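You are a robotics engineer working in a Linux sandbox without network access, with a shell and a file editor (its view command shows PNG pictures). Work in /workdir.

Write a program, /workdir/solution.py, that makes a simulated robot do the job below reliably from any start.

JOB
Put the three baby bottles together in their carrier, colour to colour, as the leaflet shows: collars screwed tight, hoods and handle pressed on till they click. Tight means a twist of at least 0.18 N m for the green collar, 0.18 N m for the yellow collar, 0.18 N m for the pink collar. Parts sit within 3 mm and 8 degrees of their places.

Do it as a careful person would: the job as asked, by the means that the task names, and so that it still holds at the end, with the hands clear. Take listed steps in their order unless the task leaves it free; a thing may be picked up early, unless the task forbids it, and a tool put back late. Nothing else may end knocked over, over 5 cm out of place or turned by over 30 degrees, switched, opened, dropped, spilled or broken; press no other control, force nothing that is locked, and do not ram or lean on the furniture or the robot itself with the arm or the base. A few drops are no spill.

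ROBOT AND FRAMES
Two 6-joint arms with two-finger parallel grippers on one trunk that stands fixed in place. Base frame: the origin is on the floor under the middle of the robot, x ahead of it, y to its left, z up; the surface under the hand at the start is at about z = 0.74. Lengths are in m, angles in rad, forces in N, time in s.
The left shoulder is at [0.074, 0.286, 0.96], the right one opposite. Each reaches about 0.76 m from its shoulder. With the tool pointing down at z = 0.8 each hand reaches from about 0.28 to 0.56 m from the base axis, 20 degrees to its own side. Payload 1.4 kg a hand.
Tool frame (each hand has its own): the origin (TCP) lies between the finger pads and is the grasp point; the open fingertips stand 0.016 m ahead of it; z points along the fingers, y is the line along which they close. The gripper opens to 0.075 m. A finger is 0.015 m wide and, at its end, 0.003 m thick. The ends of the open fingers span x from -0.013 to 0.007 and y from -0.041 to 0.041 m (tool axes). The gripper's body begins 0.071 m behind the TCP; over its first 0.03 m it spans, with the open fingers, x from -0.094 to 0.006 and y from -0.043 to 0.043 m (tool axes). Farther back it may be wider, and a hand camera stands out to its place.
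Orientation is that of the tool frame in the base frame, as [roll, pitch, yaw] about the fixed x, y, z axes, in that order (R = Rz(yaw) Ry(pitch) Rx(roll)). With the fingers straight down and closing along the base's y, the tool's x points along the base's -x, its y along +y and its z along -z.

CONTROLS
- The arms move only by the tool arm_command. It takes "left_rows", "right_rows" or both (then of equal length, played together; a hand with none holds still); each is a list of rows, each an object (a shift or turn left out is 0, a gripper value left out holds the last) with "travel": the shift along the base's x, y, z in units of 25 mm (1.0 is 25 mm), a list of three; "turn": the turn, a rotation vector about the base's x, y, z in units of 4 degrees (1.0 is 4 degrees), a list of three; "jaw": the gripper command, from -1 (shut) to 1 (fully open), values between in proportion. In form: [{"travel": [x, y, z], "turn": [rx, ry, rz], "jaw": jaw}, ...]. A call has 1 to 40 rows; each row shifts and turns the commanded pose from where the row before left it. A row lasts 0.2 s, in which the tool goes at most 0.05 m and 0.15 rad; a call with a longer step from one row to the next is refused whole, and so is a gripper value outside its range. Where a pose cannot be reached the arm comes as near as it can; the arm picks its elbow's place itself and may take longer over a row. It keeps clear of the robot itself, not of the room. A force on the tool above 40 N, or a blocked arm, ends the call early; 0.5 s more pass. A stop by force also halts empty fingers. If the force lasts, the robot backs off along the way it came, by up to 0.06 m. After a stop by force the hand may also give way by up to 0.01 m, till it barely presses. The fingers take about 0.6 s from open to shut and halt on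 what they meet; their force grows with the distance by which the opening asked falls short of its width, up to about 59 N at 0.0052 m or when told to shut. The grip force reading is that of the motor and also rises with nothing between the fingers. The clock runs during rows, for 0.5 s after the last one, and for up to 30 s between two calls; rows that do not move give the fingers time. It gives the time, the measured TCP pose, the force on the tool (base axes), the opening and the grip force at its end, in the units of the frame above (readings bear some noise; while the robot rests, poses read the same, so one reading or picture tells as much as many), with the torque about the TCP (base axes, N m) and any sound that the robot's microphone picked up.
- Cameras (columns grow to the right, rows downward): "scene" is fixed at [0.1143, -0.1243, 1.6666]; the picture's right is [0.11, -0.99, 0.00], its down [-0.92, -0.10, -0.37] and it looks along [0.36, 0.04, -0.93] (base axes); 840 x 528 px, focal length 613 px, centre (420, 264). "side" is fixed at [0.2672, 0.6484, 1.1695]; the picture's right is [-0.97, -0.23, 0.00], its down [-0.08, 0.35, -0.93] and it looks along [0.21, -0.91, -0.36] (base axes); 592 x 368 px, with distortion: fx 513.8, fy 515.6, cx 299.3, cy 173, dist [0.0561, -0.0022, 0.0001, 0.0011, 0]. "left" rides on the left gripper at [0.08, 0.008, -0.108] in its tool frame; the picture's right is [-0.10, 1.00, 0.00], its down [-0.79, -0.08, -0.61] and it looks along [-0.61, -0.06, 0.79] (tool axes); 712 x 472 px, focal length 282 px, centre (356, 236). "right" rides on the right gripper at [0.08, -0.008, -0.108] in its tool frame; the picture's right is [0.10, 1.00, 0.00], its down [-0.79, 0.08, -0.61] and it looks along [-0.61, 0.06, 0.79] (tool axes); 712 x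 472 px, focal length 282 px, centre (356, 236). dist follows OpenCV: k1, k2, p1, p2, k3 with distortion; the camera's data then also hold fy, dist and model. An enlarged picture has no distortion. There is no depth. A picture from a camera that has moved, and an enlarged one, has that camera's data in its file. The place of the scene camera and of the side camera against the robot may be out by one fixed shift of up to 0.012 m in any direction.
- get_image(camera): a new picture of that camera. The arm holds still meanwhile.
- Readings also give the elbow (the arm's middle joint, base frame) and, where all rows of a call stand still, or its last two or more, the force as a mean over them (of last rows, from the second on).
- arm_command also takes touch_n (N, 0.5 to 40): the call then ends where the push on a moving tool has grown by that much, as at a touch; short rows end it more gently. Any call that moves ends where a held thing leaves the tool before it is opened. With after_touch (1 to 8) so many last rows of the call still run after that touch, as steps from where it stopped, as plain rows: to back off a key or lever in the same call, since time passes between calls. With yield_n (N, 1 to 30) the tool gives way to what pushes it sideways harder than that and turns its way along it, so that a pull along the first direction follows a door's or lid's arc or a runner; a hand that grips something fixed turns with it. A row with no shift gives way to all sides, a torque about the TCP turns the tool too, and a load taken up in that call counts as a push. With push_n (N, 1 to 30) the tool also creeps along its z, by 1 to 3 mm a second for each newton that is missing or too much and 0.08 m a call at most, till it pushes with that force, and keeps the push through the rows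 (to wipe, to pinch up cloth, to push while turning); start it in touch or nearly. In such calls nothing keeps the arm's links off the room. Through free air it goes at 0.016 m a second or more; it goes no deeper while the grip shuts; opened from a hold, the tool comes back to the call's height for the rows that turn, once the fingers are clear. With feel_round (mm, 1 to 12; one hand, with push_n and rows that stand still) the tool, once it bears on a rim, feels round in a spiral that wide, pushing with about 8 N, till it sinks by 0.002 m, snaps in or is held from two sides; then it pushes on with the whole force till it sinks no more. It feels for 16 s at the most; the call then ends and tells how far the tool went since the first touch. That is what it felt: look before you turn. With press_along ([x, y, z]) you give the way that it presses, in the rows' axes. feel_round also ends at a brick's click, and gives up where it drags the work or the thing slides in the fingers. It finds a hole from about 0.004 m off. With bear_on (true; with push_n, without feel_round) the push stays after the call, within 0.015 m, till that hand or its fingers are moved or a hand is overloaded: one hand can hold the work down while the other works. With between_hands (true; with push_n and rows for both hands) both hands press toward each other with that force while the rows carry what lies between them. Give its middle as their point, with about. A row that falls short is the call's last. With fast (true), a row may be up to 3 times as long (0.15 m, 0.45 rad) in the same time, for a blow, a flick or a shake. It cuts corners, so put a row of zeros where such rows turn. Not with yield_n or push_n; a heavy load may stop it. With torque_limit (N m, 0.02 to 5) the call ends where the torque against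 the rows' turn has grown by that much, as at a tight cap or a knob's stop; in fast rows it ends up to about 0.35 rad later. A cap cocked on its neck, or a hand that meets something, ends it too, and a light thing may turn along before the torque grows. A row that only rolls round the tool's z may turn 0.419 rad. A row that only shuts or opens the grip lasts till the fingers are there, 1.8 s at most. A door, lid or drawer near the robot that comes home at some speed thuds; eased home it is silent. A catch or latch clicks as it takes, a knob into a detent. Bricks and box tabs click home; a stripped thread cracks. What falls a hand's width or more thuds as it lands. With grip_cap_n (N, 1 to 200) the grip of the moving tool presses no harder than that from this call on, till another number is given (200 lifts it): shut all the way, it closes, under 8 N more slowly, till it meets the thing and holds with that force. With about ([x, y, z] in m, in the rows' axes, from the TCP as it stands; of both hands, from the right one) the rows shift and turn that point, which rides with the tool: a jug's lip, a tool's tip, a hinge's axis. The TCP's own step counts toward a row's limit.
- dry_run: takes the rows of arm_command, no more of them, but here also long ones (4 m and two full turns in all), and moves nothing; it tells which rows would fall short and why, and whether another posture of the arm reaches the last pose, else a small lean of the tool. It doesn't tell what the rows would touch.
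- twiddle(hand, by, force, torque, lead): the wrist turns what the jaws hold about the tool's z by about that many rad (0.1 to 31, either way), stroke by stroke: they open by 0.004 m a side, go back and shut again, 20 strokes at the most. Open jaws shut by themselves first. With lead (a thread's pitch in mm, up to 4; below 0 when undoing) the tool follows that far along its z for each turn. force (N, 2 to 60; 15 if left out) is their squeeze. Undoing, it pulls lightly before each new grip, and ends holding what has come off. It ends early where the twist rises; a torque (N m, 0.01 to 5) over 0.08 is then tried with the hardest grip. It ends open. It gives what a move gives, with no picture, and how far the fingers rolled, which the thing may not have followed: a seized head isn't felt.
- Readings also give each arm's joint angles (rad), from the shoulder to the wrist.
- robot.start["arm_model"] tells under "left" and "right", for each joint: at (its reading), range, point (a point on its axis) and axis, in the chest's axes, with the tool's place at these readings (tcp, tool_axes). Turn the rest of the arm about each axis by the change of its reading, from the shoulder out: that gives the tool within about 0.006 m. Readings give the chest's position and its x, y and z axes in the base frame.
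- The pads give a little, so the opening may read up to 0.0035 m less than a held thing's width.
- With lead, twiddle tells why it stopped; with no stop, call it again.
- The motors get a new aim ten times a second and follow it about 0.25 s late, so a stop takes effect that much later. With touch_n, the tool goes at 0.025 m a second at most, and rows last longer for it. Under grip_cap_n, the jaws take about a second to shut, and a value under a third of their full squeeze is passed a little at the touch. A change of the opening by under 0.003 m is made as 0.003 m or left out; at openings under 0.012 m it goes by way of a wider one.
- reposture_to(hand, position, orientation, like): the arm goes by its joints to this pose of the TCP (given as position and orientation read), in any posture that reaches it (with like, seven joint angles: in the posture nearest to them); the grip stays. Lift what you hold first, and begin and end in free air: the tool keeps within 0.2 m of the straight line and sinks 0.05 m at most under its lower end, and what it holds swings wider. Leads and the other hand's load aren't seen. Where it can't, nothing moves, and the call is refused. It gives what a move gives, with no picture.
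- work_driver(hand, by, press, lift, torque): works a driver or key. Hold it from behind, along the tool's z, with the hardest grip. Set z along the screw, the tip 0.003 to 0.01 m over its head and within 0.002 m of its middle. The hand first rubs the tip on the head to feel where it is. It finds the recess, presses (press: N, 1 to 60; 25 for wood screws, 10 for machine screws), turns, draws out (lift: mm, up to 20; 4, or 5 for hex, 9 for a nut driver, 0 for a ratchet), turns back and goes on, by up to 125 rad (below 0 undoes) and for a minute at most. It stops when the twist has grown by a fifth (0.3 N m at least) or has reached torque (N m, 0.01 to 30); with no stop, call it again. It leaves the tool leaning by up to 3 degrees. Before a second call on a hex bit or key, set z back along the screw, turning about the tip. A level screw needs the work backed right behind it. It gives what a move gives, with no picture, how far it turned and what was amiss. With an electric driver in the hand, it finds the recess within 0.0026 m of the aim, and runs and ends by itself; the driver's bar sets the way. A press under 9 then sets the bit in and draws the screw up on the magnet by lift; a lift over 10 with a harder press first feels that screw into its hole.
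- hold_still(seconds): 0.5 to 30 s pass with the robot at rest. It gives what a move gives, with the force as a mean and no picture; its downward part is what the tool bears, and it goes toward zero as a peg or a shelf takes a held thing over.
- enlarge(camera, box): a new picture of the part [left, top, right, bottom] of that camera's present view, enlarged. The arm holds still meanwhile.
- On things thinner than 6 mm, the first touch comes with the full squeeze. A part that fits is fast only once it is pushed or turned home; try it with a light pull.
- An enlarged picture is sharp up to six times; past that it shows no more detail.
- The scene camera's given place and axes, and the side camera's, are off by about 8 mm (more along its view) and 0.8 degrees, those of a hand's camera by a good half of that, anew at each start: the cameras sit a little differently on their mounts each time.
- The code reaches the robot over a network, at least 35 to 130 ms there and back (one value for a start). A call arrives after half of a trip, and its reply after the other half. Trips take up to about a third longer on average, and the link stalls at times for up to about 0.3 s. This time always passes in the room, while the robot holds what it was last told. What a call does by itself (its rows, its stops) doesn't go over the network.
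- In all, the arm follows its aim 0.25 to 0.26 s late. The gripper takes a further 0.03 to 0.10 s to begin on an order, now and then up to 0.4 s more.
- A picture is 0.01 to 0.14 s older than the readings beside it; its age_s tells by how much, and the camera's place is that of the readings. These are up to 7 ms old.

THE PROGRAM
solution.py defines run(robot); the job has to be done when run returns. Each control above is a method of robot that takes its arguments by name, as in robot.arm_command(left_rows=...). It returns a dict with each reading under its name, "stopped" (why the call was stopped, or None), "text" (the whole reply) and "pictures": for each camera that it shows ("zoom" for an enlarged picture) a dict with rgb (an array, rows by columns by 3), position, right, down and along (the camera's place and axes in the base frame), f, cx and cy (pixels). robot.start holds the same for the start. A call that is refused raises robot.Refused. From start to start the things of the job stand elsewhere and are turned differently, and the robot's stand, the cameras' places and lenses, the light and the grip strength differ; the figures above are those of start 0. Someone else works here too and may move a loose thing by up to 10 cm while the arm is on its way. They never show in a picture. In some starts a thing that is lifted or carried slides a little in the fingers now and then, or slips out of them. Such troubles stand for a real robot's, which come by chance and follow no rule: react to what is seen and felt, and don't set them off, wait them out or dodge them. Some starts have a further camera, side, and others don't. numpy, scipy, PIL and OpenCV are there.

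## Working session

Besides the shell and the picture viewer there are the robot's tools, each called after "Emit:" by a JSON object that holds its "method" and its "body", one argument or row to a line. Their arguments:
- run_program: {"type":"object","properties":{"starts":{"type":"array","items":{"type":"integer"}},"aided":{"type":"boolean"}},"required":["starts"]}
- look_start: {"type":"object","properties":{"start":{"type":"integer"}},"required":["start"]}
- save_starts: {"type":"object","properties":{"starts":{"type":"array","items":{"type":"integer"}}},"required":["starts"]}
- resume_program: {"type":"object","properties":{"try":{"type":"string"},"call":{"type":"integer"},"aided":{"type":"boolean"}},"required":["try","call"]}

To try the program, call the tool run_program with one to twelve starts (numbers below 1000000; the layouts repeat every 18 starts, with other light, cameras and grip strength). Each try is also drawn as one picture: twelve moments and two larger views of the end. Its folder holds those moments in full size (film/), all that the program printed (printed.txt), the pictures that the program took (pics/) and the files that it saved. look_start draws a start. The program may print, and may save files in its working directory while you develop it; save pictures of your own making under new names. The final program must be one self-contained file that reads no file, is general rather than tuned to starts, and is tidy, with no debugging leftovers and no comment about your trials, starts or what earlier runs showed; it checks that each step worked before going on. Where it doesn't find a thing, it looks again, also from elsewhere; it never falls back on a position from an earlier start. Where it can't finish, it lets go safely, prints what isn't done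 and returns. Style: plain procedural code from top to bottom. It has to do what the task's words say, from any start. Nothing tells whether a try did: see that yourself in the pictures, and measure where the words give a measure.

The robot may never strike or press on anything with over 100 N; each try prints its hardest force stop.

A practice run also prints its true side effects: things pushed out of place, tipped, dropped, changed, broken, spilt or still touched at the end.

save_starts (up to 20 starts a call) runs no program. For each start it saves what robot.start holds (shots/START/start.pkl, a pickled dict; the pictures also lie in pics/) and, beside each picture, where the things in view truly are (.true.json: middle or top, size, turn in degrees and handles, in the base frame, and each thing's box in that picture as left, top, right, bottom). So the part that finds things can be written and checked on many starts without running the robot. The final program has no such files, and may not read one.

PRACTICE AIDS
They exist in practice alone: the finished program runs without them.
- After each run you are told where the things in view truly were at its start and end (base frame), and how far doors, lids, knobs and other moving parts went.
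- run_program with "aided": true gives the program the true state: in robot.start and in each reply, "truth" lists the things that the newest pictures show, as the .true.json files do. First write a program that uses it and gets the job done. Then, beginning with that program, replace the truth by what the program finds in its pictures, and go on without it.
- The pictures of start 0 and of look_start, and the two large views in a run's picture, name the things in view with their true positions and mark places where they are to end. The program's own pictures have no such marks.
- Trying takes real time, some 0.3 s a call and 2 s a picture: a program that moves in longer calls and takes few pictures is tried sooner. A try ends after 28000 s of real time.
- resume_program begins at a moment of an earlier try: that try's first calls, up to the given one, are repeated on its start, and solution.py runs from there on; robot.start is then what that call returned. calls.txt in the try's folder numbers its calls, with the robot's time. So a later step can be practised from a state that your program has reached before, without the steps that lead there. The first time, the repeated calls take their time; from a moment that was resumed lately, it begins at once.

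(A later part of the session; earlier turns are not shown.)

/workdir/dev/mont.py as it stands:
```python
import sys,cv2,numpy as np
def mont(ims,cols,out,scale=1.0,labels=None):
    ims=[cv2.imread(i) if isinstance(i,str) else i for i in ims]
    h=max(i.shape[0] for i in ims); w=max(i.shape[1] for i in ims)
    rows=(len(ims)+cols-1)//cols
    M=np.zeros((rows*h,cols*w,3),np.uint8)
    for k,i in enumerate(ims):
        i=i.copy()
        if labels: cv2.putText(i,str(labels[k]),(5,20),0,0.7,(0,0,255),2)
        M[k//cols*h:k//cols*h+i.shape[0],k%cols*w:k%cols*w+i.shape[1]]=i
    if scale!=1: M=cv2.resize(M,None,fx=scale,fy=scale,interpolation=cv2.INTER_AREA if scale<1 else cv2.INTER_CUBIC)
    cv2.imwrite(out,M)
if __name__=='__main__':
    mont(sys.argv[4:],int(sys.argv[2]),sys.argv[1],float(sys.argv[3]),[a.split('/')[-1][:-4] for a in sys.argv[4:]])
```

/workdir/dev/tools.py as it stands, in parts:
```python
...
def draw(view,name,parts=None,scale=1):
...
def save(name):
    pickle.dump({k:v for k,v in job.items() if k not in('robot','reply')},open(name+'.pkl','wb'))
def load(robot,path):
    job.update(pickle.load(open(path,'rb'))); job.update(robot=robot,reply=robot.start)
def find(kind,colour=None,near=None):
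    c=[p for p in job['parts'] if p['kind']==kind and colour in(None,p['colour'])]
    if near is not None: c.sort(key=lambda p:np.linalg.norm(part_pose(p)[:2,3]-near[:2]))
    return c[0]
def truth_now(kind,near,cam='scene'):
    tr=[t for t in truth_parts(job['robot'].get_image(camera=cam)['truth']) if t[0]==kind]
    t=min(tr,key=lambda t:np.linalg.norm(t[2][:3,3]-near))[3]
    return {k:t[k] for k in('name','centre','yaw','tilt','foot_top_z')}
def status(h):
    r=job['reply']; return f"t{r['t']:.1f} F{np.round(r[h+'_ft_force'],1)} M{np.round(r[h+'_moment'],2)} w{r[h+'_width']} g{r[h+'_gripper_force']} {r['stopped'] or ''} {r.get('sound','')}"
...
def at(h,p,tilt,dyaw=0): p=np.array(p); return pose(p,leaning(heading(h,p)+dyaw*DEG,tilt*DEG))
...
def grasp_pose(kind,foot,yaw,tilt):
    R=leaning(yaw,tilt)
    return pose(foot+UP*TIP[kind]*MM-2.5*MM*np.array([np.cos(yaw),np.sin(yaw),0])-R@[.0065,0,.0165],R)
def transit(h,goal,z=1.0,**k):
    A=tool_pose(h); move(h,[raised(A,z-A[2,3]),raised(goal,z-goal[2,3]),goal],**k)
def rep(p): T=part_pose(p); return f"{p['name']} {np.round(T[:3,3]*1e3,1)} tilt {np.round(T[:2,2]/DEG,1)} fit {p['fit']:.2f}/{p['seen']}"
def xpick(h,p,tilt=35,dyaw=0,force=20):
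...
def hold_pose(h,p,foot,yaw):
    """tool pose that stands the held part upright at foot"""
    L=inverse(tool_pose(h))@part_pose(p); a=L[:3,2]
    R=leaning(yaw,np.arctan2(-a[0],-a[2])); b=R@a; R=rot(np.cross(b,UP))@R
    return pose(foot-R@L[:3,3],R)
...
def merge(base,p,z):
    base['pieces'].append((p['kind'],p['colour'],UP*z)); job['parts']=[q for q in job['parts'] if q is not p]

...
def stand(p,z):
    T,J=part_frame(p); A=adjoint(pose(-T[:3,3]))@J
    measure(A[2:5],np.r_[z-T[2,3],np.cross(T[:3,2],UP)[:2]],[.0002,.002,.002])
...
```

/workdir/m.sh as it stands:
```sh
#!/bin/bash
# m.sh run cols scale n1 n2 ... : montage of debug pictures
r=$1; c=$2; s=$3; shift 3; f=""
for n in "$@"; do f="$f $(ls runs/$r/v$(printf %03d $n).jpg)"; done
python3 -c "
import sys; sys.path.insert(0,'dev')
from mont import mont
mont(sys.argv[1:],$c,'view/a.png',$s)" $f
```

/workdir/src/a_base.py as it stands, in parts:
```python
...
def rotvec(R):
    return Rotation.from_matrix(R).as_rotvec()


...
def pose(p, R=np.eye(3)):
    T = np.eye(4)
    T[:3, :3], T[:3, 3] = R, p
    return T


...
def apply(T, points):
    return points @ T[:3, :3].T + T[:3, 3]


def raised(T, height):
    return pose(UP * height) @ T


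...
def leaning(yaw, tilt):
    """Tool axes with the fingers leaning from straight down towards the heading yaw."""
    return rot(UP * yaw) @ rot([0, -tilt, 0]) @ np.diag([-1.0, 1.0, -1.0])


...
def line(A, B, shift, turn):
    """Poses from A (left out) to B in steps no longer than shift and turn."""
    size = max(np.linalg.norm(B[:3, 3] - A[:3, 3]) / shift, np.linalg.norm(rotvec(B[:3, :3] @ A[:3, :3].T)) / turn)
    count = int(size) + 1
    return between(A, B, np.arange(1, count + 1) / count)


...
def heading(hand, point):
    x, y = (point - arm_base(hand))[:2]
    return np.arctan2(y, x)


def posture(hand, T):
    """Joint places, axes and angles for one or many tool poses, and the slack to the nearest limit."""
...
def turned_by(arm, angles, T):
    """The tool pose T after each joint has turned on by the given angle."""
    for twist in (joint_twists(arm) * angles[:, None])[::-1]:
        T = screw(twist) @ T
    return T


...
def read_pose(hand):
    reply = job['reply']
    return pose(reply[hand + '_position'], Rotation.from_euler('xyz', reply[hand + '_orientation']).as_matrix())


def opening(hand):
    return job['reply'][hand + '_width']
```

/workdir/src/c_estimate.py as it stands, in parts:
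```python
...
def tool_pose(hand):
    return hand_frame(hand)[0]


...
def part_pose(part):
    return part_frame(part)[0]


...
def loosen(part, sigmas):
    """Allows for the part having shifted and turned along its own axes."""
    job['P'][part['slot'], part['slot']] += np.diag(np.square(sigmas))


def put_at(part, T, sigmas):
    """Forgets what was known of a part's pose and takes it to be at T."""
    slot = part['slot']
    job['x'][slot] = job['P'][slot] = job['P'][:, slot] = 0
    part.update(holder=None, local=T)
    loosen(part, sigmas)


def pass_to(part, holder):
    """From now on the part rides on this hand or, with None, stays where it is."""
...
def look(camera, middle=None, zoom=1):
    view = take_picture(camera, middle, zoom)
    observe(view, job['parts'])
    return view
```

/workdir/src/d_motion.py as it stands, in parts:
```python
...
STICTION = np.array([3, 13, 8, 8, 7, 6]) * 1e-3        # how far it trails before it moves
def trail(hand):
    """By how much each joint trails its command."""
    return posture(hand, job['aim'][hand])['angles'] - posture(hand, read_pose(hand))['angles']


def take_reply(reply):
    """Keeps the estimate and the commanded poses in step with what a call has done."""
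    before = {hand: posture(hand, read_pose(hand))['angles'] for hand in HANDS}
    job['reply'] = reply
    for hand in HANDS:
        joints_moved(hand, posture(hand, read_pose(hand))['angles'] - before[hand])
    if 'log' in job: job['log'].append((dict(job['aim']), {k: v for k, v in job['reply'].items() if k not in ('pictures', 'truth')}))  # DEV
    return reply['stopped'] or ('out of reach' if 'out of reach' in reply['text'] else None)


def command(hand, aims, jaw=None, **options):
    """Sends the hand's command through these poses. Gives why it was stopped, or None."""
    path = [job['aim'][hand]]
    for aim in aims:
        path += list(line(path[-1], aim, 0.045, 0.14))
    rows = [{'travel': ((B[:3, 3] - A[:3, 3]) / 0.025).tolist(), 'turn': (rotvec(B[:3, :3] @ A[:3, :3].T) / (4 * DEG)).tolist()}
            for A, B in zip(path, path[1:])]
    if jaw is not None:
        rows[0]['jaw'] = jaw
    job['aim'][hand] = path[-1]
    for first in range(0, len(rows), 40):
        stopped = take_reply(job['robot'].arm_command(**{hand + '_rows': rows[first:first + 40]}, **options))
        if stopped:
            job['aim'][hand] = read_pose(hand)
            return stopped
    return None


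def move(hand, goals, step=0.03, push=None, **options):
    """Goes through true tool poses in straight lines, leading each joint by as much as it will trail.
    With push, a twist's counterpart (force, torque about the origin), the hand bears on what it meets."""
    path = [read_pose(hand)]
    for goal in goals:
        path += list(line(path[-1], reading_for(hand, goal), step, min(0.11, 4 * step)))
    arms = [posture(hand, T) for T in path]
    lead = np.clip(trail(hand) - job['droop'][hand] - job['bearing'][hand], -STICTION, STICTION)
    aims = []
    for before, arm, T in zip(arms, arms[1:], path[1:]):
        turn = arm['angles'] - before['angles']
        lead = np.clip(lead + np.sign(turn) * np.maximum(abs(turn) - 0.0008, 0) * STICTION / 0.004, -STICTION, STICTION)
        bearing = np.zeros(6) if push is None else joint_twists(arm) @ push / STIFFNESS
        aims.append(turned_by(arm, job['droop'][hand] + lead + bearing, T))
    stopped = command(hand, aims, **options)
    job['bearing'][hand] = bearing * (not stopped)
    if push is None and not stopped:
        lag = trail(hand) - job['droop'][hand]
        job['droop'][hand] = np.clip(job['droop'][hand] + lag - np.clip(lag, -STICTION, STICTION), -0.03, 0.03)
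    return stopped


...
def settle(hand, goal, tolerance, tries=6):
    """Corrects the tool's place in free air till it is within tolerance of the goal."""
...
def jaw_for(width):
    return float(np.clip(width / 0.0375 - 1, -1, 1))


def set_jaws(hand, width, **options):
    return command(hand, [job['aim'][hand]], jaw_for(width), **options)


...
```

```bash
cd /workdir; python3 - <<'EOF'
s=open('src/d_motion.py').read()
a=s.index("def command("); b=s.index("def move(")
s=s[:a]+'''def rows_through(hand, aims):
    """Rows that take the command through these poses, in the whole steps that the arm counts in."""
    rows = []
    for aim in aims:
        for goal in line(job['aim'][hand], aim, 0.045, 0.14):
            T = job['aim'][hand]
            shift, turn = np.round(goal[:3, 3] - T[:3, 3], 4), np.round(rotvec(goal[:3, :3] @ T[:3, :3].T), 3)
            job['aim'][hand] = pose(T[:3, 3] + shift, rot(turn) @ T[:3, :3])
            rows.append({'travel': (shift / 0.025).tolist(), 'turn': (turn / (4 * DEG)).tolist()})
    return rows


def command(hand, aims, jaw=None, **options):
    """Sends the hand's command through these poses. Gives why it was stopped, or None."""
    rows = rows_through(hand, aims)
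    if jaw is not None:
        rows[0]['jaw'] = jaw
    for first in range(0, len(rows), 40):
        stopped = take_reply(job['robot'].arm_command(**{hand + '_rows': rows[first:first + 40]}, **options))
        if stopped:
            job['aim'][hand] = read_pose(hand)
            return stopped
    return None


'''+s[b:]
open('src/d_motion.py','w').write(s)
EOF
cat > solution.py <<'EOF'
import sys; sys.path.insert(0,'/workdir/dev')
from tools import *
def run(robot):
    load(robot,'/workdir/runs/014_start14/s2.pkl'); job['n']=100
    h='left'; b=find('bottle','yellow'); rng=np.random.default_rng(0)
    move(h,[raised(tool_pose(h),.08)])
    top=apply(part_pose(b),UP*.112)
    G=grasp_pose('vent',top+UP*.06,heading(h,top),30*DEG)
    move(h,[G],jaw=.6)
    base=job['aim'][h].copy(); arm=posture(h,read_pose(h))
    up=posture(h,raised(read_pose(h),.01))['angles']-arm['angles']; sg=np.r_[1,np.sign(up[1:4]),0,0]
    R=rot(-UP*heading(h,top))
    B=np.array([.016,.055,.045,.045,0,0])
    modes={'s10':(B,(.6,1,1,.6,.4,.3,.2,.1,0)),
           's05':(B,(.6,1,1,.7,.5,.4,.3,.25,.2,.15,.1,.05,0)),
           's02':(B,(.6,1,1,.7,.5,.4,.3,.25,.2,.18,.16,.14,.12,.1,.08,.06,.04,.02,0)),
           'long':(B*1.6,(.4,.7,1,1,.8,.7,.6,.5,.42,.35,.28,.22,.17,.12,.08,.05,.02,0)),
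           'even':(B*1.6,(.4,.7,1,1,.9,.8,.7,.6,.5,.4,.3,.2,.1,0)),
           'jig':(B,(.6,1,1,.7,.5,.3,.4,.2,.3,.1,.2,.05,.15,0,.1,0,.1,0))}
    for mode,(back,ss) in modes.items():
        E=[];Q=[]
        for i in range(14):
            d=rng.uniform(-.002,.002,3); A=pose(d)@base
            command(h,[turned_by(arm,back*sg*s,A) for s in ss])
            E.append(R@(read_pose(h)[:3,3]-job['aim'][h][:3,3])*1e3); Q.append(trail(h)*1e3)
        print(mode,'mean',np.mean(E,0),'sd',np.std(E,0),'trail',np.mean(Q,0).round(),np.std(Q,0).round(1)); print(np.array(Q)[:,:4].T.round().astype(int))
EOF
```

```text
(no output)
```

Emit:
{"method": "resume_program", "body": {
  "try": "014_start14",
  "call": 175,
  "aided": true
}}

```text
start 14: the program ran to its end; ended at 472 s after 86 calls; force stops 0; side effects: none; picture: runs/019_start14/film.png
truly, at the start (base frame, m): bottle carrier middle [0.482, 0.045, 0.753], turned -90.0 degrees; green baby bottle middle [0.507, 0.219, 0.796], turned -77.0 degrees; vent insert middle [0.314, 0.021, 0.749], turned 17.0 degrees; bottle teat middle [0.299, 0.11, 0.758], turned 38.0 degrees; yellow baby bottle middle [0.42, 0.273, 0.796], turned -113.0 degrees; vent insert middle [0.217, 0.057, 0.749], turned 160.0 degrees; bottle teat middle [0.285, 0.287, 0.758], turned 87.0 degrees; pink baby bottle middle [0.295, 0.196, 0.796], turned -144.0 degrees; vent insert middle [0.414, -0.161, 0.749], turned -56.0 degrees; bottle teat middle [0.38, 0.104, 0.758], turned 17.0 degrees; green collar middle [0.366, -0.057, 0.749], turned 76.0 degrees; green hood middle [0.51, -0.124, 0.763], turned 103.0 degrees; yellow collar middle [0.376, 0.173, 0.749], turned 90.0 degrees; yellow hood middle [0.306, -0.174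, 0.763], turned 180.0 degrees; pink collar middle [0.584, 0.127, 0.749], turned 86.0 degrees; pink hood middle [0.279, -0.042, 0.763], turned -74.0 degrees
truly, at the end (base frame, m): bottle carrier middle [0.481, 0.046, 0.753], turned -90.0 degrees; green baby bottle middle [0.462, 0.122, 0.803], turned -81.0 degrees; vent insert middle [0.462, 0.121, 0.857], turned 44.0 degrees; bottle teat middle [0.299, 0.11, 0.758], turned 38.0 degrees; yellow baby bottle middle [0.462, 0.045, 0.803], turned -131.0 degrees; vent insert middle [0.217, 0.057, 0.749], turned 160.0 degrees; bottle teat middle [0.285, 0.287, 0.758], turned 87.0 degrees; pink baby bottle middle [0.461, -0.031, 0.803], turned -135.0 degrees; vent insert middle [0.414, -0.161, 0.749], turned -56.0 degrees; bottle teat middle [0.465, 0.12, 0.881], turned 1.0 degrees; green collar middle [0.366, -0.057, 0.749], turned 76.0 degrees; green hood middle [0.51, -0.124, 0.763], turned 103.0 degrees; yellow collar middle [0.376, 0.173, 0.749], turned 90.0 degrees; yellow hood middle [0.306, -0.174, 0.763], turned 180.0 degrees; pink collar middle [0.584, 0.127, 0.749], turned 86.0 degrees; pink hood middle [0.279, -0.042, 0.763], turned -74.0 degrees
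s10 mean [0.3  2.68 7.98] sd [0.61 0.51 0.69] trail [-7. 13.  8. -8.  3. -2.] [2.  2.3 4.2 3.  3.6 1.2]
[[ -3  -4  -4  -5  -7  -5  -6  -8  -8  -7 -10  -8  -8  -8]
 [ 15   9  16  15  13  14  13  13  16   8  10  14  15  11]
 [  5  16   5   5   7   4   8   7   6  10  16   9   2  13]
 [ -6 -12  -3  -7  -7  -4  -8  -5 -10 -10 -14 -10  -7 -11]]
s05 mean [0.67 2.67 7.47] sd [0.55 0.63 0.9 ] trail [ -8.  10.  11. -10.   7.  -3.] [1.6 2.8 4.  2.9 1.6 1.3]
[[ -8  -6  -7  -5  -9  -5  -8  -8  -7  -9  -9  -9 -10  -8]
 [  9   9   8   7  10   8   9  15  11   5   8  16  12  10]
 [ 14  13  16   9  14  16  16   3   9  13  12   5   8  11]
 [-12 -12 -13 -12 -11 -13 -13  -4  -7 -10  -9  -8  -5 -10]]
s02 mean [-0.3   2.92  6.04] sd [0.43 0.5  1.07] trail [ -9.   8.  11. -14.   9.  -8.] [1.2 3.2 5.3 5.5 1.9 2. ]
[[-10  -9  -7  -9  -9  -8  -7  -9  -9 -10  -7  -9 -10  -8]
 [  9   9  11   6  13  12   6   7   7  11   2   6   4   4]
 [  8   8   6   8   6   5   7  14   9   8  13  21  21  18]
 [ -9  -7  -8 -10  -8  -9 -11 -15 -15 -13 -18 -23 -23 -21]]
long mean [0.24 3.09 7.44] sd [0.61 0.35 1.36] trail [ -9.   6.  18. -19.   9.  -8.] [1.  2.5 5.5 3.8 1.5 1.5]
[[ -9 -10  -9 -10  -8 -10  -9 -11  -9  -8  -9  -9  -8  -7]
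 [  4  10   2   7   5   9   6   7   5   4   6  12   6   7]
 [ 24  16  30  15  21  18  22  15  25  15  11  18  19   8]
 [-22 -20 -25 -16 -20 -21 -24 -18 -24 -16 -13 -20 -19 -12]]
even mean [0.19 2.67 7.46] sd [0.73 1.2  0.87] trail [ -6.   5.  21. -22.   2.  -5.] [2.7 3.5 6.4 5.6 3.4 1.7]
[[ -6  -6  -9  -6  -9  -6  -7  -7  -4   0  -2  -2  -9  -7]
 [ 11  11   1   5   1   9   2   3   2   5   5   6   9   3]
 [ 10  13  26  16  22  14  30  29  26  21  15  19  18  28]
 [-13 -13 -23 -19 -18 -18 -32 -26 -27 -26 -19 -20 -22 -30]]
jig mean [0.48 2.4  6.36] sd [0.55 0.62 1.35] trail [ -3.   4.  18. -18.  -6.  -4.] [1.3 3.4 4.  3.1 1.2 1.5]
[[ -3  -2  -5  -4  -3  -4  -3  -4  -3  -1  -2  -2  -1   0]
 [ -1  10   5   1   4  -2   8   6   3   5   8   3  -1   6]
 [ 14  15  16  20  22  25  14  19  21  21  15  13  26  18]
 [-17 -14 -16 -18 -23 -22 -15 -18 -21 -21 -14 -19 -23 -16]]
```

```bash
cd /workdir; cat >> src/d_motion.py <<'EOF'


def creep(hand, goal):
    """Comes down onto the goal with the four big joints all sliding, which is how they stop most evenly."""
    arm = posture(hand, read_pose(hand))
    way = np.sign(posture(hand, raised(read_pose(hand), 0.01))['angles'] - arm['angles'])
    back = np.r_[1, way[1:4], 0, 0] * [0.006, 0.018, 0.02, 0.02, 0, 0]
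    move(hand, [turned_by(arm, back, goal), turned_by(arm, back / 3, goal), turned_by(arm, back / 6, goal), goal], 0.003)
    job['droop'][hand] += 0.4 * abs(np.sign(back)) * (trail(hand) - job['droop'][hand] + np.sign(back) * STICTION)
EOF
cat >> dev/tools.py <<'EOF'

def helper(o,top,dist=.17,up=.09,tilt=25):
    yaw=heading(o,top); move(o,[pose(top-dist*np.array([np.cos(yaw),np.sin(yaw),0])+UP*up,leaning(yaw,tilt*DEG))],jaw=1)
def both(h,mid,zoom=2.5,name=None):
    v=look(h,mid,zoom); w=look(OTHER[h],mid,zoom*1.6)
    if name: draw(v,name); draw(w,name)
def xdrop(h,p,base,seat,engage,dyaw=0,zoom=2.5,go=True,tol=.0006):
    yaw=heading(h,seat())+dyaw*DEG
    g=lambda d: hold_pose(h,p,seat()+UP*d,yaw)
    if go:
        transit(h,g(engage+.014)); loosen(p,[.0005,.0005,.0005,.01,.01,0]); both(h,seat()+UP*(engage+.01),1.5,'over')
    for i in range(10):
        creep(h,g(engage+.0018)); both(h,seat()+UP*(engage+.004),zoom); m=(part_pose(p)[:3,3]-seat()-UP*engage)*1e3; print('  off',m,part_pose(p)[:2,2]/DEG,'%.2f %.2f'%(p['fit'],base['fit']))
        if np.linalg.norm(m[:2])<tol*1e3 and m[2]<3: break
    both(h,seat()+UP*(engage+.004),zoom,'aligned')
    pass_to(p,None); set_jaws(h,opening(h)+.012); put_at(p,pose(seat()+UP*.002),[.0015,.0015,.003,.05,.05,0])
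    both(h,seat()+UP*(engage+.004),zoom,'dropped'); print('dropped',(part_pose(p)[:3,3]-seat())*1e3,rep(p),truth_now(p['kind'],part_pose(p)[:3,3],h))
    return g
EOF
cat > solution.py <<'EOF'
import sys; sys.path.insert(0,'/workdir/dev')
from tools import *
def run(robot):
    load(robot,'/workdir/runs/014_start14/s2.pkl'); job['n']=100
    h='left'; b=find('bottle','green')
    top=apply(part_pose(b),UP*.112)
    move(h,[raised(tool_pose(h),.04)],jaw=jaw_for(.055))
    helper('right',top+[0,-.04,0])
    for dy in (35,-35):
        G=grasp_pose('vent',top-UP*.010,heading(h,top)+dy*DEG,30*DEG)
        move(h,[raised(G,.06),raised(G,.02)]); look(h); creep(h,G); set_jaws(h,0,grip_cap_n=8); print(status(h)); set_jaws(h,.055); 
        print(truth_now('teat',top,h)); both(h,top,2.5,'squeezed'); move(h,[raised(tool_pose(h),.06)])
    b=find('bottle','yellow'); v=find('vent',near=np.array([.21,.05])); xpick(h,v,15,dyaw=0,force=12)
    xdrop(h,v,b,lambda: apply(part_pose(b),UP*.101),.011); merge(b,v,.101); stand(b,.747)
    t=find('teat',near=np.array([.3,.11])); xpick(h,t,25,dyaw=0,force=5)
    xdrop(h,t,b,lambda: apply(part_pose(b),UP*.114),.004); merge(b,t,.114); stand(b,.747)
    move(h,[raised(tool_pose(h),.06)]); 
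    save('s3'); print('SAVED',job['reply']['t'])
EOF
```

```text
(no output)
```

Emit:
{"method": "resume_program", "body": {
  "try": "014_start14",
  "call": 175,
  "aided": true
}}

```text
start 14: the program ran to its end; ended at 270 s after 110 calls; force stops 0; side effects: none; picture: runs/020_start14/film.png
truly, at the start (base frame, m): bottle carrier middle [0.482, 0.045, 0.753], turned -90.0 degrees; green baby bottle middle [0.507, 0.219, 0.796], turned -77.0 degrees; vent insert middle [0.314, 0.021, 0.749], turned 17.0 degrees; bottle teat middle [0.299, 0.11, 0.758], turned 38.0 degrees; yellow baby bottle middle [0.42, 0.273, 0.796], turned -113.0 degrees; vent insert middle [0.217, 0.057, 0.749], turned 160.0 degrees; bottle teat middle [0.285, 0.287, 0.758], turned 87.0 degrees; pink baby bottle middle [0.295, 0.196, 0.796], turned -144.0 degrees; vent insert middle [0.414, -0.161, 0.749], turned -56.0 degrees; bottle teat middle [0.38, 0.104, 0.758], turned 17.0 degrees; green collar middle [0.366, -0.057, 0.749], turned 76.0 degrees; green hood middle [0.51, -0.124, 0.763], turned 103.0 degrees; yellow collar middle [0.376, 0.173, 0.749], turned 90.0 degrees; yellow hood middle [0.306, -0.174, 0.763], turned 180.0 degrees; pink collar middle [0.584, 0.127, 0.749], turned 86.0 degrees; pink hood middle [0.279, -0.042, 0.763], turned -74.0 degrees
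truly, at the end (base frame, m): bottle carrier middle [0.481, 0.046, 0.753], turned -90.0 degrees; green baby bottle middle [0.462, 0.122, 0.803], turned -81.0 degrees; vent insert middle [0.462, 0.122, 0.857], turned 45.0 degrees; bottle teat middle [0.462, 0.045, 0.877], turned 44.0 degrees; yellow baby bottle middle [0.462, 0.045, 0.803], turned -131.0 degrees; vent insert middle [0.217, 0.057, 0.749], turned 160.0 degrees; bottle teat middle [0.285, 0.287, 0.758], turned 87.0 degrees; pink baby bottle middle [0.461, -0.031, 0.803], turned -135.0 degrees; vent insert middle [0.414, -0.161, 0.749], turned -56.0 degrees; bottle teat middle [0.462, 0.121, 0.879], turned 4.0 degrees; green collar middle [0.366, -0.057, 0.749], turned 76.0 degrees; green hood middle [0.51, -0.124, 0.763], turned 103.0 degrees; yellow collar middle [0.376, 0.173, 0.749], turned 90.0 degrees; yellow hood middle [0.306, -0.174, 0.763], turned 180.0 degrees; pink collar middle [0.584, 0.127, 0.749], turned 86.0 degrees; pink hood middle [0.279, -0.042, 0.763], turned -74.0 degrees
t179.3 F[-0.3  1.1  2.4] M[ 0.    0.06 -0.06] w0.0345 g6.6  
{'name': 'bottle teat', 'centre': [0.462, 0.121, 0.879], 'yaw': 4.0, 'tilt': 0, 'foot_top_z': [0.861, 0.897]}
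t190.5 F[0.7 0.3 1.3] M[0.04 0.04 0.03] w0.0345 g5.4  
{'name': 'bottle teat', 'centre': [0.462, 0.121, 0.879], 'yaw': 4.0, 'tilt': 0, 'foot_top_z': [0.861, 0.897]}
grasp miss [  0.29  -0.73 -69.69] t203.1 F[1.1 0.2 2.2] M[ 0.03  0.07 -0.04] w0.0515 g0.0  
shut t206.6 F[ 0.6 -0.3  1.3] M[0.03 0.02 0.02] w0.0 g38.3  
held blue vent [216.2  57.5 763.5] tilt [ 0.1 -0.1] fit 0.11/175 in tool [22.97  0.1  89.02] t207.8 F[ 1.4 -2.6 -1.8] M[ 0.    0.02 -0.02] w0.0 g38.1  
  off [-197.88   13.84   50.42] [ 0.91 -1.24] 0.00 0.96
  off [-197.85   13.84   50.52] [ 0.91 -1.25] 0.00 0.96
  off [-197.83   13.83   50.54] [ 0.91 -1.24] 0.00 0.96
  off [-197.67   13.81   50.6 ] [ 0.9  -1.23] 0.00 0.96
  off [-197.6    13.74   50.81] [ 0.91 -1.24] 0.00 0.96
  off [-197.52   13.83   50.63] [ 0.88 -1.2 ] 0.00 0.96
  off [-197.47   13.76   50.71] [ 0.88 -1.2 ] 0.00 0.97
  off [-197.35   13.75   50.72] [ 0.88 -1.2 ] 0.00 0.96
  off [-197.27   13.75   50.73] [ 0.88 -1.2 ] 0.00 0.96
  off [-197.27   13.75   50.82] [ 0.88 -1.21] 0.00 0.97
dropped [-0. -0.  2.] blue vent [462.3  44.8 849.6] tilt [0. 0.] fit 0.00/129 {'name': 'vent insert', 'centre': [0.462, 0.122, 0.857], 'yaw': 45.0, 'tilt': 0, 'foot_top_z': [0.848, 0.865]}
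grasp miss [ 0.07 -0.45 -0.21] t236.8 F[-1.9  1.1  1. ] M[0.02 0.05 0.01] w0.052 g0.1  
shut t239.6 F[-0.7  0.7  1.3] M[ 0.    0.03 -0.05] w0.0202 g5.1  
held amber teat [299.2 110.6 765.8] tilt [-0.   0.1] fit 1.00/173 in tool [ 9.71 -0.11 20.95] t240.7 F[-1.1 -0.6 -4.8] M[-0.02 -0.11  0.05] w0.0202 g4.9  
  off [ 4.04 -0.58  2.39] [-0.58  0.38] 1.00 0.73
  off [1.81 1.45 0.22] [-0.29  0.03] 0.99 0.73
  off [1.93 1.13 1.04] [-0.35  0.07] 0.97 0.73
  off [ 0.89 -1.48  3.77] [-0.32  0.08] 0.96 0.73
  off [-0.53 -0.73  2.88] [-0.11 -0.01] 0.96 0.73
  off [-0.42 -0.21 -1.3 ] [ 0.15 -0.05] 0.97 0.77
dropped [-0.3  -0.17 -1.71] amber teat [461.9  44.7 859. ] tilt [ 0.4 -0.1] fit 0.81/94 {'name': 'bottle teat', 'centre': [0.462, 0.045, 0.877], 'yaw': 44.0, 'tilt': 0, 'foot_top_z': [0.859, 0.895]}
SAVED 270.1
```

```bash
cd /workdir; tail -3 runs/020_start14/calls.txt; cat > solution.py <<'EOF'
import sys; sys.path.insert(0,'/workdir/dev')
from tools import *
def dry(h,G):
    A=job['aim'][h]; 
    r=job['robot'].dry_run(**{h+'_rows':[{'travel':((G[:3,3]-A[:3,3])/.025).tolist(),'turn':(rotvec(G[:3,:3]@A[:3,:3].T)/(4*DEG)).tolist()}]})
    return r['text']
def run(robot):
    load(robot,'/workdir/runs/020_start14/s3.pkl'); job['n']=200
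    h='left'; b=find('bottle','green'); foot=np.array([.217,.057,.74])
    for tilt,dy in ((15,0),(0,0),(0,-30),(-15,0),(30,-30)):
        G=grasp_pose('vent',foot,heading(h,foot)+dy*DEG,tilt*DEG); a=posture(h,G); print(tilt,dy,a['angles'],a['slack'],dry(h,G))
    c=find('collar','green'); xpick(h,c,30,dyaw=15,force=20)
    seat=lambda: apply(part_pose(b),UP*.101)
    g=xdrop(h,c,b,seat,.0156)
    for i in range(3): both(h,seat()+UP*.01,3,'rest')
    print(rep(c))
    save('s4'); print('SAVED',job['reply']['t'])
EOF
```

```text
283 268.5 s enlarge
284 269.0 s get_image
285 270.1 s arm_command
```

Emit:
{"method": "resume_program", "body": {
  "try": "020_start14",
  "call": 285,
  "aided": true
}}

```text
start 14: the program ran to its end; ended at 317 s after 63 calls; force stops 0; side effects: none; picture: runs/021_start14/film.png
truly, at the start (base frame, m): bottle carrier middle [0.482, 0.045, 0.753], turned -90.0 degrees; green baby bottle middle [0.507, 0.219, 0.796], turned -77.0 degrees; vent insert middle [0.314, 0.021, 0.749], turned 17.0 degrees; bottle teat middle [0.299, 0.11, 0.758], turned 38.0 degrees; yellow baby bottle middle [0.42, 0.273, 0.796], turned -113.0 degrees; vent insert middle [0.217, 0.057, 0.749], turned 160.0 degrees; bottle teat middle [0.285, 0.287, 0.758], turned 87.0 degrees; pink baby bottle middle [0.295, 0.196, 0.796], turned -144.0 degrees; vent insert middle [0.414, -0.161, 0.749], turned -56.0 degrees; bottle teat middle [0.38, 0.104, 0.758], turned 17.0 degrees; green collar middle [0.366, -0.057, 0.749], turned 76.0 degrees; green hood middle [0.51, -0.124, 0.763], turned 103.0 degrees; yellow collar middle [0.376, 0.173, 0.749], turned 90.0 degrees; yellow hood middle [0.306, -0.174, 0.763], turned 180.0 degrees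; pink collar middle [0.584, 0.127, 0.749], turned 86.0 degrees; pink hood middle [0.279, -0.042, 0.763], turned -74.0 degrees
truly, at the end (base frame, m): bottle carrier middle [0.481, 0.046, 0.753], turned -90.0 degrees; green baby bottle middle [0.462, 0.122, 0.803], turned -81.0 degrees; vent insert middle [0.462, 0.122, 0.857], turned 45.0 degrees; bottle teat middle [0.462, 0.045, 0.877], turned 44.0 degrees; yellow baby bottle middle [0.462, 0.045, 0.803], turned -131.0 degrees; vent insert middle [0.217, 0.057, 0.749], turned 160.0 degrees; bottle teat middle [0.285, 0.287, 0.758], turned 87.0 degrees; pink baby bottle middle [0.461, -0.031, 0.803], turned -135.0 degrees; vent insert middle [0.414, -0.161, 0.749], turned -56.0 degrees; bottle teat middle [0.462, 0.121, 0.879], turned 4.0 degrees; green collar middle [0.366, -0.057, 0.749], turned 76.0 degrees; green hood middle [0.51, -0.124, 0.763], turned 103.0 degrees; yellow collar middle [0.376, 0.173, 0.749], turned 90.0 degrees; yellow hood middle [0.306, -0.174, 0.763], turned 180.0 degrees; pink collar middle [0.584, 0.127, 0.749], turned 86.0 degrees; pink hood middle [0.279, -0.042, 0.763], turned -74.0 degrees
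15 0 [-1.    0.37  2.36  0.16 -0.    0.  ] 0.104580704138051 left hand would fall short: row 1 (row 1: the arm would meet the other arm; short by 0.219 m and 0.332 rad; no clear posture reaches the last pose from here; it does with the tool turned by [0.244, -0.052, 0.052] rad about the base axes)
0 0 [-1.    0.56  2.05  0.53  0.    0.  ] 0.1503580786881586 left hand would fall short: row 1 (row 1: the arm would meet the other arm; short by 0.218 m and 0.436 rad; no clear posture reaches the last pose from here; it does with the tool turned by [0.14, -0.227, 0.0] rad about the base axes)
0 -30 [-1.07  0.55  2.07  0.52  0.    0.45] 0.14727022306245066 left hand would fall short: row 1 (row 1: the arm would meet the other arm; short by 0.221 m and 0.768 rad; another posture of the arm reaches the last pose)
-15 0 [-1.    0.8   1.71  0.89  0.    0.  ] 0.09684678947327678 left hand would fall short: row 1 (row 1: the arm would meet the other arm; short by 0.249 m and 0.681 rad; no clear posture reaches the last pose from here; it does with the tool turned by [-0.052, -0.244, -0.052] rad about the base axes)
30 -30 [-0.89  0.27  2.59 -0.15 -0.3   0.56] 0.06936016914831437 left hand would fall short: row 1 (row 1: the arm would meet the other arm; short by 0.196 m and 0.611 rad; another posture of the arm reaches the last pose)
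grasp miss [ -82.1   -78.12 -238.99] t277.3 F[ 7.2 -2.2  1.4] M[-0.11  0.12 -0.09] w0.0621 g0.0  
shut t280.9 F[ 1.9 -0.9 -0.2] M[ 0.01 -0.01 -0.01] w0.0 g28.1  
held green collar [366.2 -57.2 740.2] tilt [-0.  0.] fit 0.00/0 in tool [ 134.9  -105.29  224.41] t281.6 F[ 2.  -1.   0.6] M[ 0.06 -0.02 -0.02] w0.0 g27.7  
  off [-20.23 -67.05 -29.78] [-2.74  0.78] 0.03 0.75
  off [-34.6  -51.65 -41.93] [ 0.17 -0.49] 0.03 0.72
  off [-32.45 -43.61 -38.98] [-0.26 -0.69] 0.19 0.72
  off [-46.64 -33.99 -47.38] [ 2.1  -1.57] 0.06 0.65
  off [-52.51 -23.9  -51.78] [ 3.26 -2.14] 0.05 0.64
  off [-52.96 -18.97 -53.05] [ 3.66 -2.21] 0.06 0.65
  off [-52.78 -14.6  -54.15] [ 3.79 -2.43] 0.11 0.64
  off [-56.76  -6.92 -61.55] [ 5.14 -2.9 ] 0.03 0.66
  off [-50.16  -5.93 -64.81] [ 4.98 -2.94] 0.07 0.66
  off [-59.72  -0.43 -71.26] [ 6.75 -3.35] 0.00 0.67
dropped [0.   0.   1.99] green collar [462.2 121.5 850.2] tilt [0. 0.] fit 0.12/222 {'name': 'yellow collar', 'centre': [0.376, 0.173, 0.749], 'yaw': 90.0, 'tilt': 0, 'foot_top_z': [0.74, 0.758]}
green collar [462.2 121.5 850.2] tilt [0. 0.] fit 0.00/239
SAVED 314.0
```

```bash
cd /workdir; cat >> dev/tools.py <<'EOF'
def park(o): move(o,[raised(tool_pose(o),.04),at(o,[.3,.42*SIDE[o],1.02],25)])
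EOF
python3 - <<'EOF'
s=open('/workdir/src/d_motion.py').read()
s=s.replace("""    return reply['stopped'] or ('out of reach' if 'out of reach' in reply['text'] else None)""","""    if 'short' in reply['text']: print('SHORT', [l for l in reply['text'].splitlines() if 'short' in l])  # DEV
    return reply['stopped'] or ('out of reach' if 'out of reach' in reply['text'] else None)""")
open('/workdir/src/d_motion.py','w').write(s)
EOF
cat > solution.py <<'EOF'
import sys; sys.path.insert(0,'/workdir/dev')
from tools import *
def run(robot):
    load(robot,'/workdir/runs/020_start14/s3.pkl'); job['n']=200
    h='left'; b=find('bottle','green'); park('right')
    c=find('collar','green'); xpick(h,c,30,dyaw=15,force=20)
    seat=lambda: apply(part_pose(b),UP*.101)
    transit(h,hold_pose(h,c,seat()+UP*.06,heading(h,seat()))); helper('right',seat()+[0,-.06,.01])
    g=xdrop(h,c,b,seat,.0156)
    for i in range(2): both(h,seat()+UP*.01,3,'rest')
    print(rep(c))
    save('s4'); print('SAVED',job['reply']['t'])
EOF
```

```text
(no output)
```

Emit:
{"method": "resume_program", "body": {
  "try": "020_start14",
  "call": 285,
  "aided": true
}}

```text
start 14: the program ran to its end; ended at 303 s after 30 calls; force stops 0; side effects: none; picture: runs/022_start14/film.png
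truly, at the start (base frame, m): bottle carrier middle [0.482, 0.045, 0.753], turned -90.0 degrees; green baby bottle middle [0.507, 0.219, 0.796], turned -77.0 degrees; vent insert middle [0.314, 0.021, 0.749], turned 17.0 degrees; bottle teat middle [0.299, 0.11, 0.758], turned 38.0 degrees; yellow baby bottle middle [0.42, 0.273, 0.796], turned -113.0 degrees; vent insert middle [0.217, 0.057, 0.749], turned 160.0 degrees; bottle teat middle [0.285, 0.287, 0.758], turned 87.0 degrees; pink baby bottle middle [0.295, 0.196, 0.796], turned -144.0 degrees; vent insert middle [0.414, -0.161, 0.749], turned -56.0 degrees; bottle teat middle [0.38, 0.104, 0.758], turned 17.0 degrees; green collar middle [0.366, -0.057, 0.749], turned 76.0 degrees; green hood middle [0.51, -0.124, 0.763], turned 103.0 degrees; yellow collar middle [0.376, 0.173, 0.749], turned 90.0 degrees; yellow hood middle [0.306, -0.174, 0.763], turned 180.0 degrees; pink collar middle [0.584, 0.127, 0.749], turned 86.0 degrees; pink hood middle [0.279, -0.042, 0.763], turned -74.0 degrees
truly, at the end (base frame, m): bottle carrier middle [0.481, 0.046, 0.753], turned -90.0 degrees; green baby bottle middle [0.462, 0.122, 0.803], turned -81.0 degrees; vent insert middle [0.462, 0.122, 0.857], turned 45.0 degrees; bottle teat middle [0.462, 0.045, 0.877], turned 44.0 degrees; yellow baby bottle middle [0.462, 0.045, 0.803], turned -131.0 degrees; vent insert middle [0.217, 0.057, 0.749], turned 160.0 degrees; bottle teat middle [0.285, 0.287, 0.758], turned 87.0 degrees; pink baby bottle middle [0.461, -0.031, 0.803], turned -135.0 degrees; vent insert middle [0.414, -0.161, 0.749], turned -56.0 degrees; bottle teat middle [0.462, 0.121, 0.879], turned 4.0 degrees; green collar middle [0.462, 0.122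, 0.864], turned 86.0 degrees; green hood middle [0.51, -0.124, 0.763], turned 103.0 degrees; yellow collar middle [0.376, 0.173, 0.749], turned 90.0 degrees; yellow hood middle [0.306, -0.174, 0.763], turned 180.0 degrees; pink collar middle [0.584, 0.127, 0.749], turned 86.0 degrees; pink hood middle [0.279, -0.042, 0.763], turned -74.0 degrees
grasp miss [ 0.63 -0.29  0.43] t282.3 F[-0.1 -1.6  0.9] M[0.08 0.1  0.03] w0.0623 g0.1  
shut t284.0 F[-1.3  3.4  1.6] M[-0.01  0.03 -0.02] w0.0442 g18.2  
held green collar [363.7 -55.1 759.9] tilt [ 0.1 -0.4] fit 0.86/283 in tool [ 5.02  0.08 18.74] t285.2 F[ 1.3 -1.9 -2. ] M[-0.12 -0.03 -0.1 ] w0.0442 g18.9  
  off [-0.08  0.33 -1.34] [ 0.18 -0.05] 0.85 0.48
dropped [-0.18  0.15  7.33] green collar [462.  121.7 855.5] tilt [-0.2  0.2] fit 0.87/155 {'name': 'green collar', 'centre': [0.462, 0.122, 0.864], 'yaw': 86.0, 'tilt': 0, 'foot_top_z': [0.855, 0.873]}
green collar [462.  121.7 855.5] tilt [-0.2  0.2] fit 0.90/181
SAVED 300.6
```

```bash
cd /workdir; ls runs/022_start14/v*; tail -2 runs/022_start14/calls.txt; ./m.sh 022_start14 3 0.75 203 204 206 207 210 211
```

```text
runs/022_start14/v201.jpg
runs/022_start14/v202.jpg
runs/022_start14/v203.jpg
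runs/022_start14/v204.jpg
runs/022_start14/v205.jpg
runs/022_start14/v206.jpg
runs/022_start14/v207.jpg
runs/022_start14/v208.jpg
runs/022_start14/v209.jpg
runs/022_start14/v210.jpg
runs/022_start14/v211.jpg
runs/022_start14/v212.jpg
runs/022_start14/v213.jpg
314 302.4 s enlarge
315 302.7 s enlarge
```

View /workdir/view/a.png

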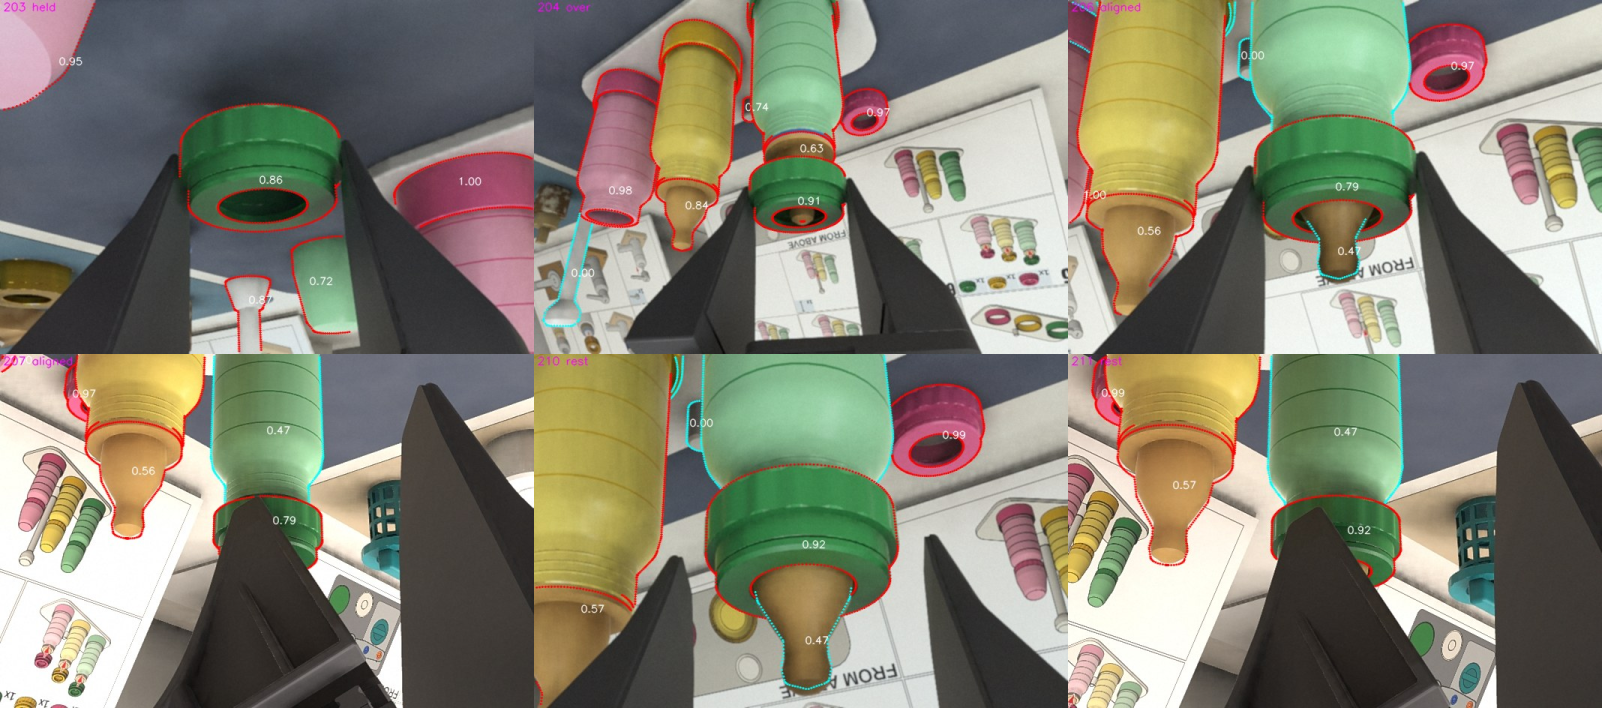

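```bash
cd /workdir; cat >> dev/tools.py <<'EOF'
def truths(cam,names):
    tr=job['robot'].get_image(camera=cam)['truth']
    return ' | '.join(f"{t['name'].split()[-1]} {np.round(np.array(t['centre'][:2])*1e3).astype(int)} z{t['foot_top_z'][0]} y{t['yaw']} t{t['tilt']}" for n in names for t in tr if t['name']==n)
def about(p,a): return pose(p)@pose(np.zeros(3),rot(UP*a))@pose(-p)
EOF
cat > solution.py <<'EOF'
import sys; sys.path.insert(0,'/workdir/dev')
from tools import *
def run(robot):
    load(robot,'/workdir/runs/022_start14/s4.pkl'); job['n']=300
    h='left'; b=find('bottle','green'); c=find('collar','green'); names=['green collar','green baby bottle','bottle carrier']
    o='right'; move(o,[pose([-.04,-.05,0])@tool_pose(o)])
    print(truths(o,names))
    for k in range(6):
        foot=part_pose(c)[:3,3]; y0=heading(h,foot)
        G=lambda a: grasp_pose('collar',part_pose(c)[:3,3],y0+a*DEG,25*DEG)
        move(h,[G(a) for a in (range(0,41,10) if k==0 else range(-40,41,10))],jaw=jaw_for(.06)); both(h,foot+UP*.01,2.5); settle(h,G(40),.0015,3)
        set_jaws(h,0,grip_cap_n=20); T=tool_pose(h); 
        print('grip',status(h))
        for a0 in (0,40):
            move(h,[raised(about(foot,-a*DEG)@T,-.001-a/360*.003) for a in range(a0+5,a0+41,5)]); print('  ',status(h),truths(o,names))
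        set_jaws(h,.06); loosen(c,[.001,.001,.001,.01,.01,0]); loosen(b,[.001,.001,0,0,0,0]);both(h,foot+UP*.01,2.5,'stroke'); print(rep(c))
        save(f's5_{k}')
EOF
```

```text
(no output)
```

Emit:
{"method": "resume_program", "body": {
  "try": "022_start14",
  "call": 315,
  "aided": true
}}

```text
start 14: the program ran to its end; ended at 379 s after 71 calls; force stops 0; side effects: none; picture: runs/023_start14/film.png
truly, at the start (base frame, m): bottle carrier middle [0.482, 0.045, 0.753], turned -90.0 degrees; green baby bottle middle [0.507, 0.219, 0.796], turned -77.0 degrees; vent insert middle [0.314, 0.021, 0.749], turned 17.0 degrees; bottle teat middle [0.299, 0.11, 0.758], turned 38.0 degrees; yellow baby bottle middle [0.42, 0.273, 0.796], turned -113.0 degrees; vent insert middle [0.217, 0.057, 0.749], turned 160.0 degrees; bottle teat middle [0.285, 0.287, 0.758], turned 87.0 degrees; pink baby bottle middle [0.295, 0.196, 0.796], turned -144.0 degrees; vent insert middle [0.414, -0.161, 0.749], turned -56.0 degrees; bottle teat middle [0.38, 0.104, 0.758], turned 17.0 degrees; green collar middle [0.366, -0.057, 0.749], turned 76.0 degrees; green hood middle [0.51, -0.124, 0.763], turned 103.0 degrees; yellow collar middle [0.376, 0.173, 0.749], turned 90.0 degrees; yellow hood middle [0.306, -0.174, 0.763], turned 180.0 degrees; pink collar middle [0.584, 0.127, 0.749], turned 86.0 degrees; pink hood middle [0.279, -0.042, 0.763], turned -74.0 degrees
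truly, at the end (base frame, m): bottle carrier middle [0.482, 0.045, 0.753], turned -90.0 degrees; green baby bottle middle [0.463, 0.121, 0.803], turned 168.0 degrees; vent insert middle [0.462, 0.121, 0.857], turned -66.0 degrees; bottle teat middle [0.462, 0.044, 0.877], turned 44.0 degrees; yellow baby bottle middle [0.462, 0.045, 0.803], turned -131.0 degrees; vent insert middle [0.217, 0.057, 0.749], turned 160.0 degrees; bottle teat middle [0.285, 0.287, 0.758], turned 87.0 degrees; pink baby bottle middle [0.461, -0.031, 0.803], turned -135.0 degrees; vent insert middle [0.414, -0.161, 0.749], turned -56.0 degrees; bottle teat middle [0.462, 0.121, 0.879], turned -108.0 degrees; green collar middle [0.463, 0.121, 0.864], turned -34.0 degrees; green hood middle [0.51, -0.124, 0.763], turned 103.0 degrees; yellow collar middle [0.376, 0.173, 0.749], turned 90.0 degrees; yellow hood middle [0.306, -0.174, 0.763], turned 180.0 degrees; pink collar middle [0.584, 0.127, 0.749], turned 86.0 degrees; pink hood middle [0.279, -0.042, 0.763], turned -74.0 degrees
464 120] z0.855 y7.0 t1 | bottle [463 121] z0.747 y-161.0 t1 | carrier [481  46] z0.74 y-90.0 t0
green collar [462.4 121.4 855.4] tilt [-0.2  0.3] fit 0.91/116
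grip t321.8 F[-1.6  0.8  1. ] M[ 0.    0.05 -0.04] w0.0437 g17.2  
   t324.0 F[ 5.5 -2.4  0.5] M[0.1  0.07 0.11] w0.0437 g16.8   collar [462 120] z0.855 y-33.0 t0 | bottle [462 121] z0.747 y160.0 t0 | carrier [481  46] z0.74 y-90.0 t0
   t326.4 F[-8.6  2.6  0. ] M[ 0.03 -0.08  0.  ] w0.0437 g16.9   collar [464 121] z0.855 y-73.0 t1 | bottle [463 121] z0.747 y120.0 t1 | carrier [482  45] z0.74 y-90.0 t0
green collar [462.4 121.  855.4] tilt [-0.2  0.2] fit 0.91/117
grip t334.4 F[-4.3  2.3 -0.4] M[-0.05 -0.05 -0.03] w0.0444 g18.1  
   t336.6 F[ 3.2 -1.  -0.6] M[0.06 0.01 0.08] w0.0444 g17.9   collar [462 120] z0.855 y-113.0 t0 | bottle [462 121] z0.747 y81.0 t0 | carrier [482  45] z0.74 y-90.0 t0
   t338.8 F[-7.9  2.3 -0.8] M[ 0.1  -0.09  0.1 ] w0.0444 g18.3   collar [463 121] z0.855 y-154.0 t0 | bottle [463 121] z0.747 y40.0 t0 | carrier [482  45] z0.74 y-90.0 t0
green collar [462.9 121.2 855.5] tilt [-0.2  0.2] fit 0.85/103
grip t346.9 F[-0.7  1.4  1.5] M[-0.05  0.03 -0.04] w0.0437 g17.3  
   t349.1 F[ 2.2 -1.8  0.6] M[0.06 0.01 0.1 ] w0.0437 g17.6   collar [463 120] z0.855 y167.0 t0 | bottle [463 120] z0.747 y1.0 t0 | carrier [482  45] z0.74 y-90.0 t0
   t351.3 F[-9.8  1.7 -0.3] M[ 0.07 -0.08  0.12] w0.0437 g17.5   collar [463 121] z0.855 y126.0 t0 | bottle [463 121] z0.747 y-35.0 t0 | carrier [482  45] z0.74 y-90.0 t0
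green collar [462.8 121.3 855.4] tilt [-0.2  0.3] fit 0.91/99
grip t360.1 F[-1.8  1.7 -0.5] M[-0.03  0.03  0.01] w0.0444 g17.9  
   t362.2 F[ 4.9 -2.6  0.9] M[0.07 0.05 0.1 ] w0.0444 g17.4   collar [463 121] z0.855 y87.0 t0 | bottle [463 121] z0.747 y-75.0 t0 | carrier [482  45] z0.74 y-90.0 t0
   t364.5 F[-5.   0.9 -0.5] M[ 0.04 -0.06  0.08] w0.0444 g17.1   collar [464 120] z0.855 y46.0 t1 | bottle [464 120] z0.747 y-115.0 t1 | carrier [482  45] z0.74 y-90.0 t0
green collar [462.7 121.1 855.3] tilt [-0.3  0.3] fit 0.86/110
grip t373.3 F[-0.1  0.7  0.8] M[-0.06 -0.02  0.  ] w0.0439 g19.1  
   t375.5 F[ 7.4 -3.2  2.6] M[0.09 0.1  0.13] w0.0439 g19.3   collar [463 119] z0.855 y7.0 t1 | bottle [463 120] z0.747 y-152.0 t1 | carrier [482  45] z0.74 y-90.0 t0
   t377.8 F[-1.8  1.3  0.8] M[ 0.08 -0.04  0.1 ] w0.0439 g19.2   collar [463 119] z0.855 y-34.0 t1 | bottle [463 120] z0.747 y168.0 t1 | carrier [482  45] z0.74 y-90.0 t0
green collar [462.9 121.3 855.4] tilt [-0.3  0.3] fit 0.93/104
```

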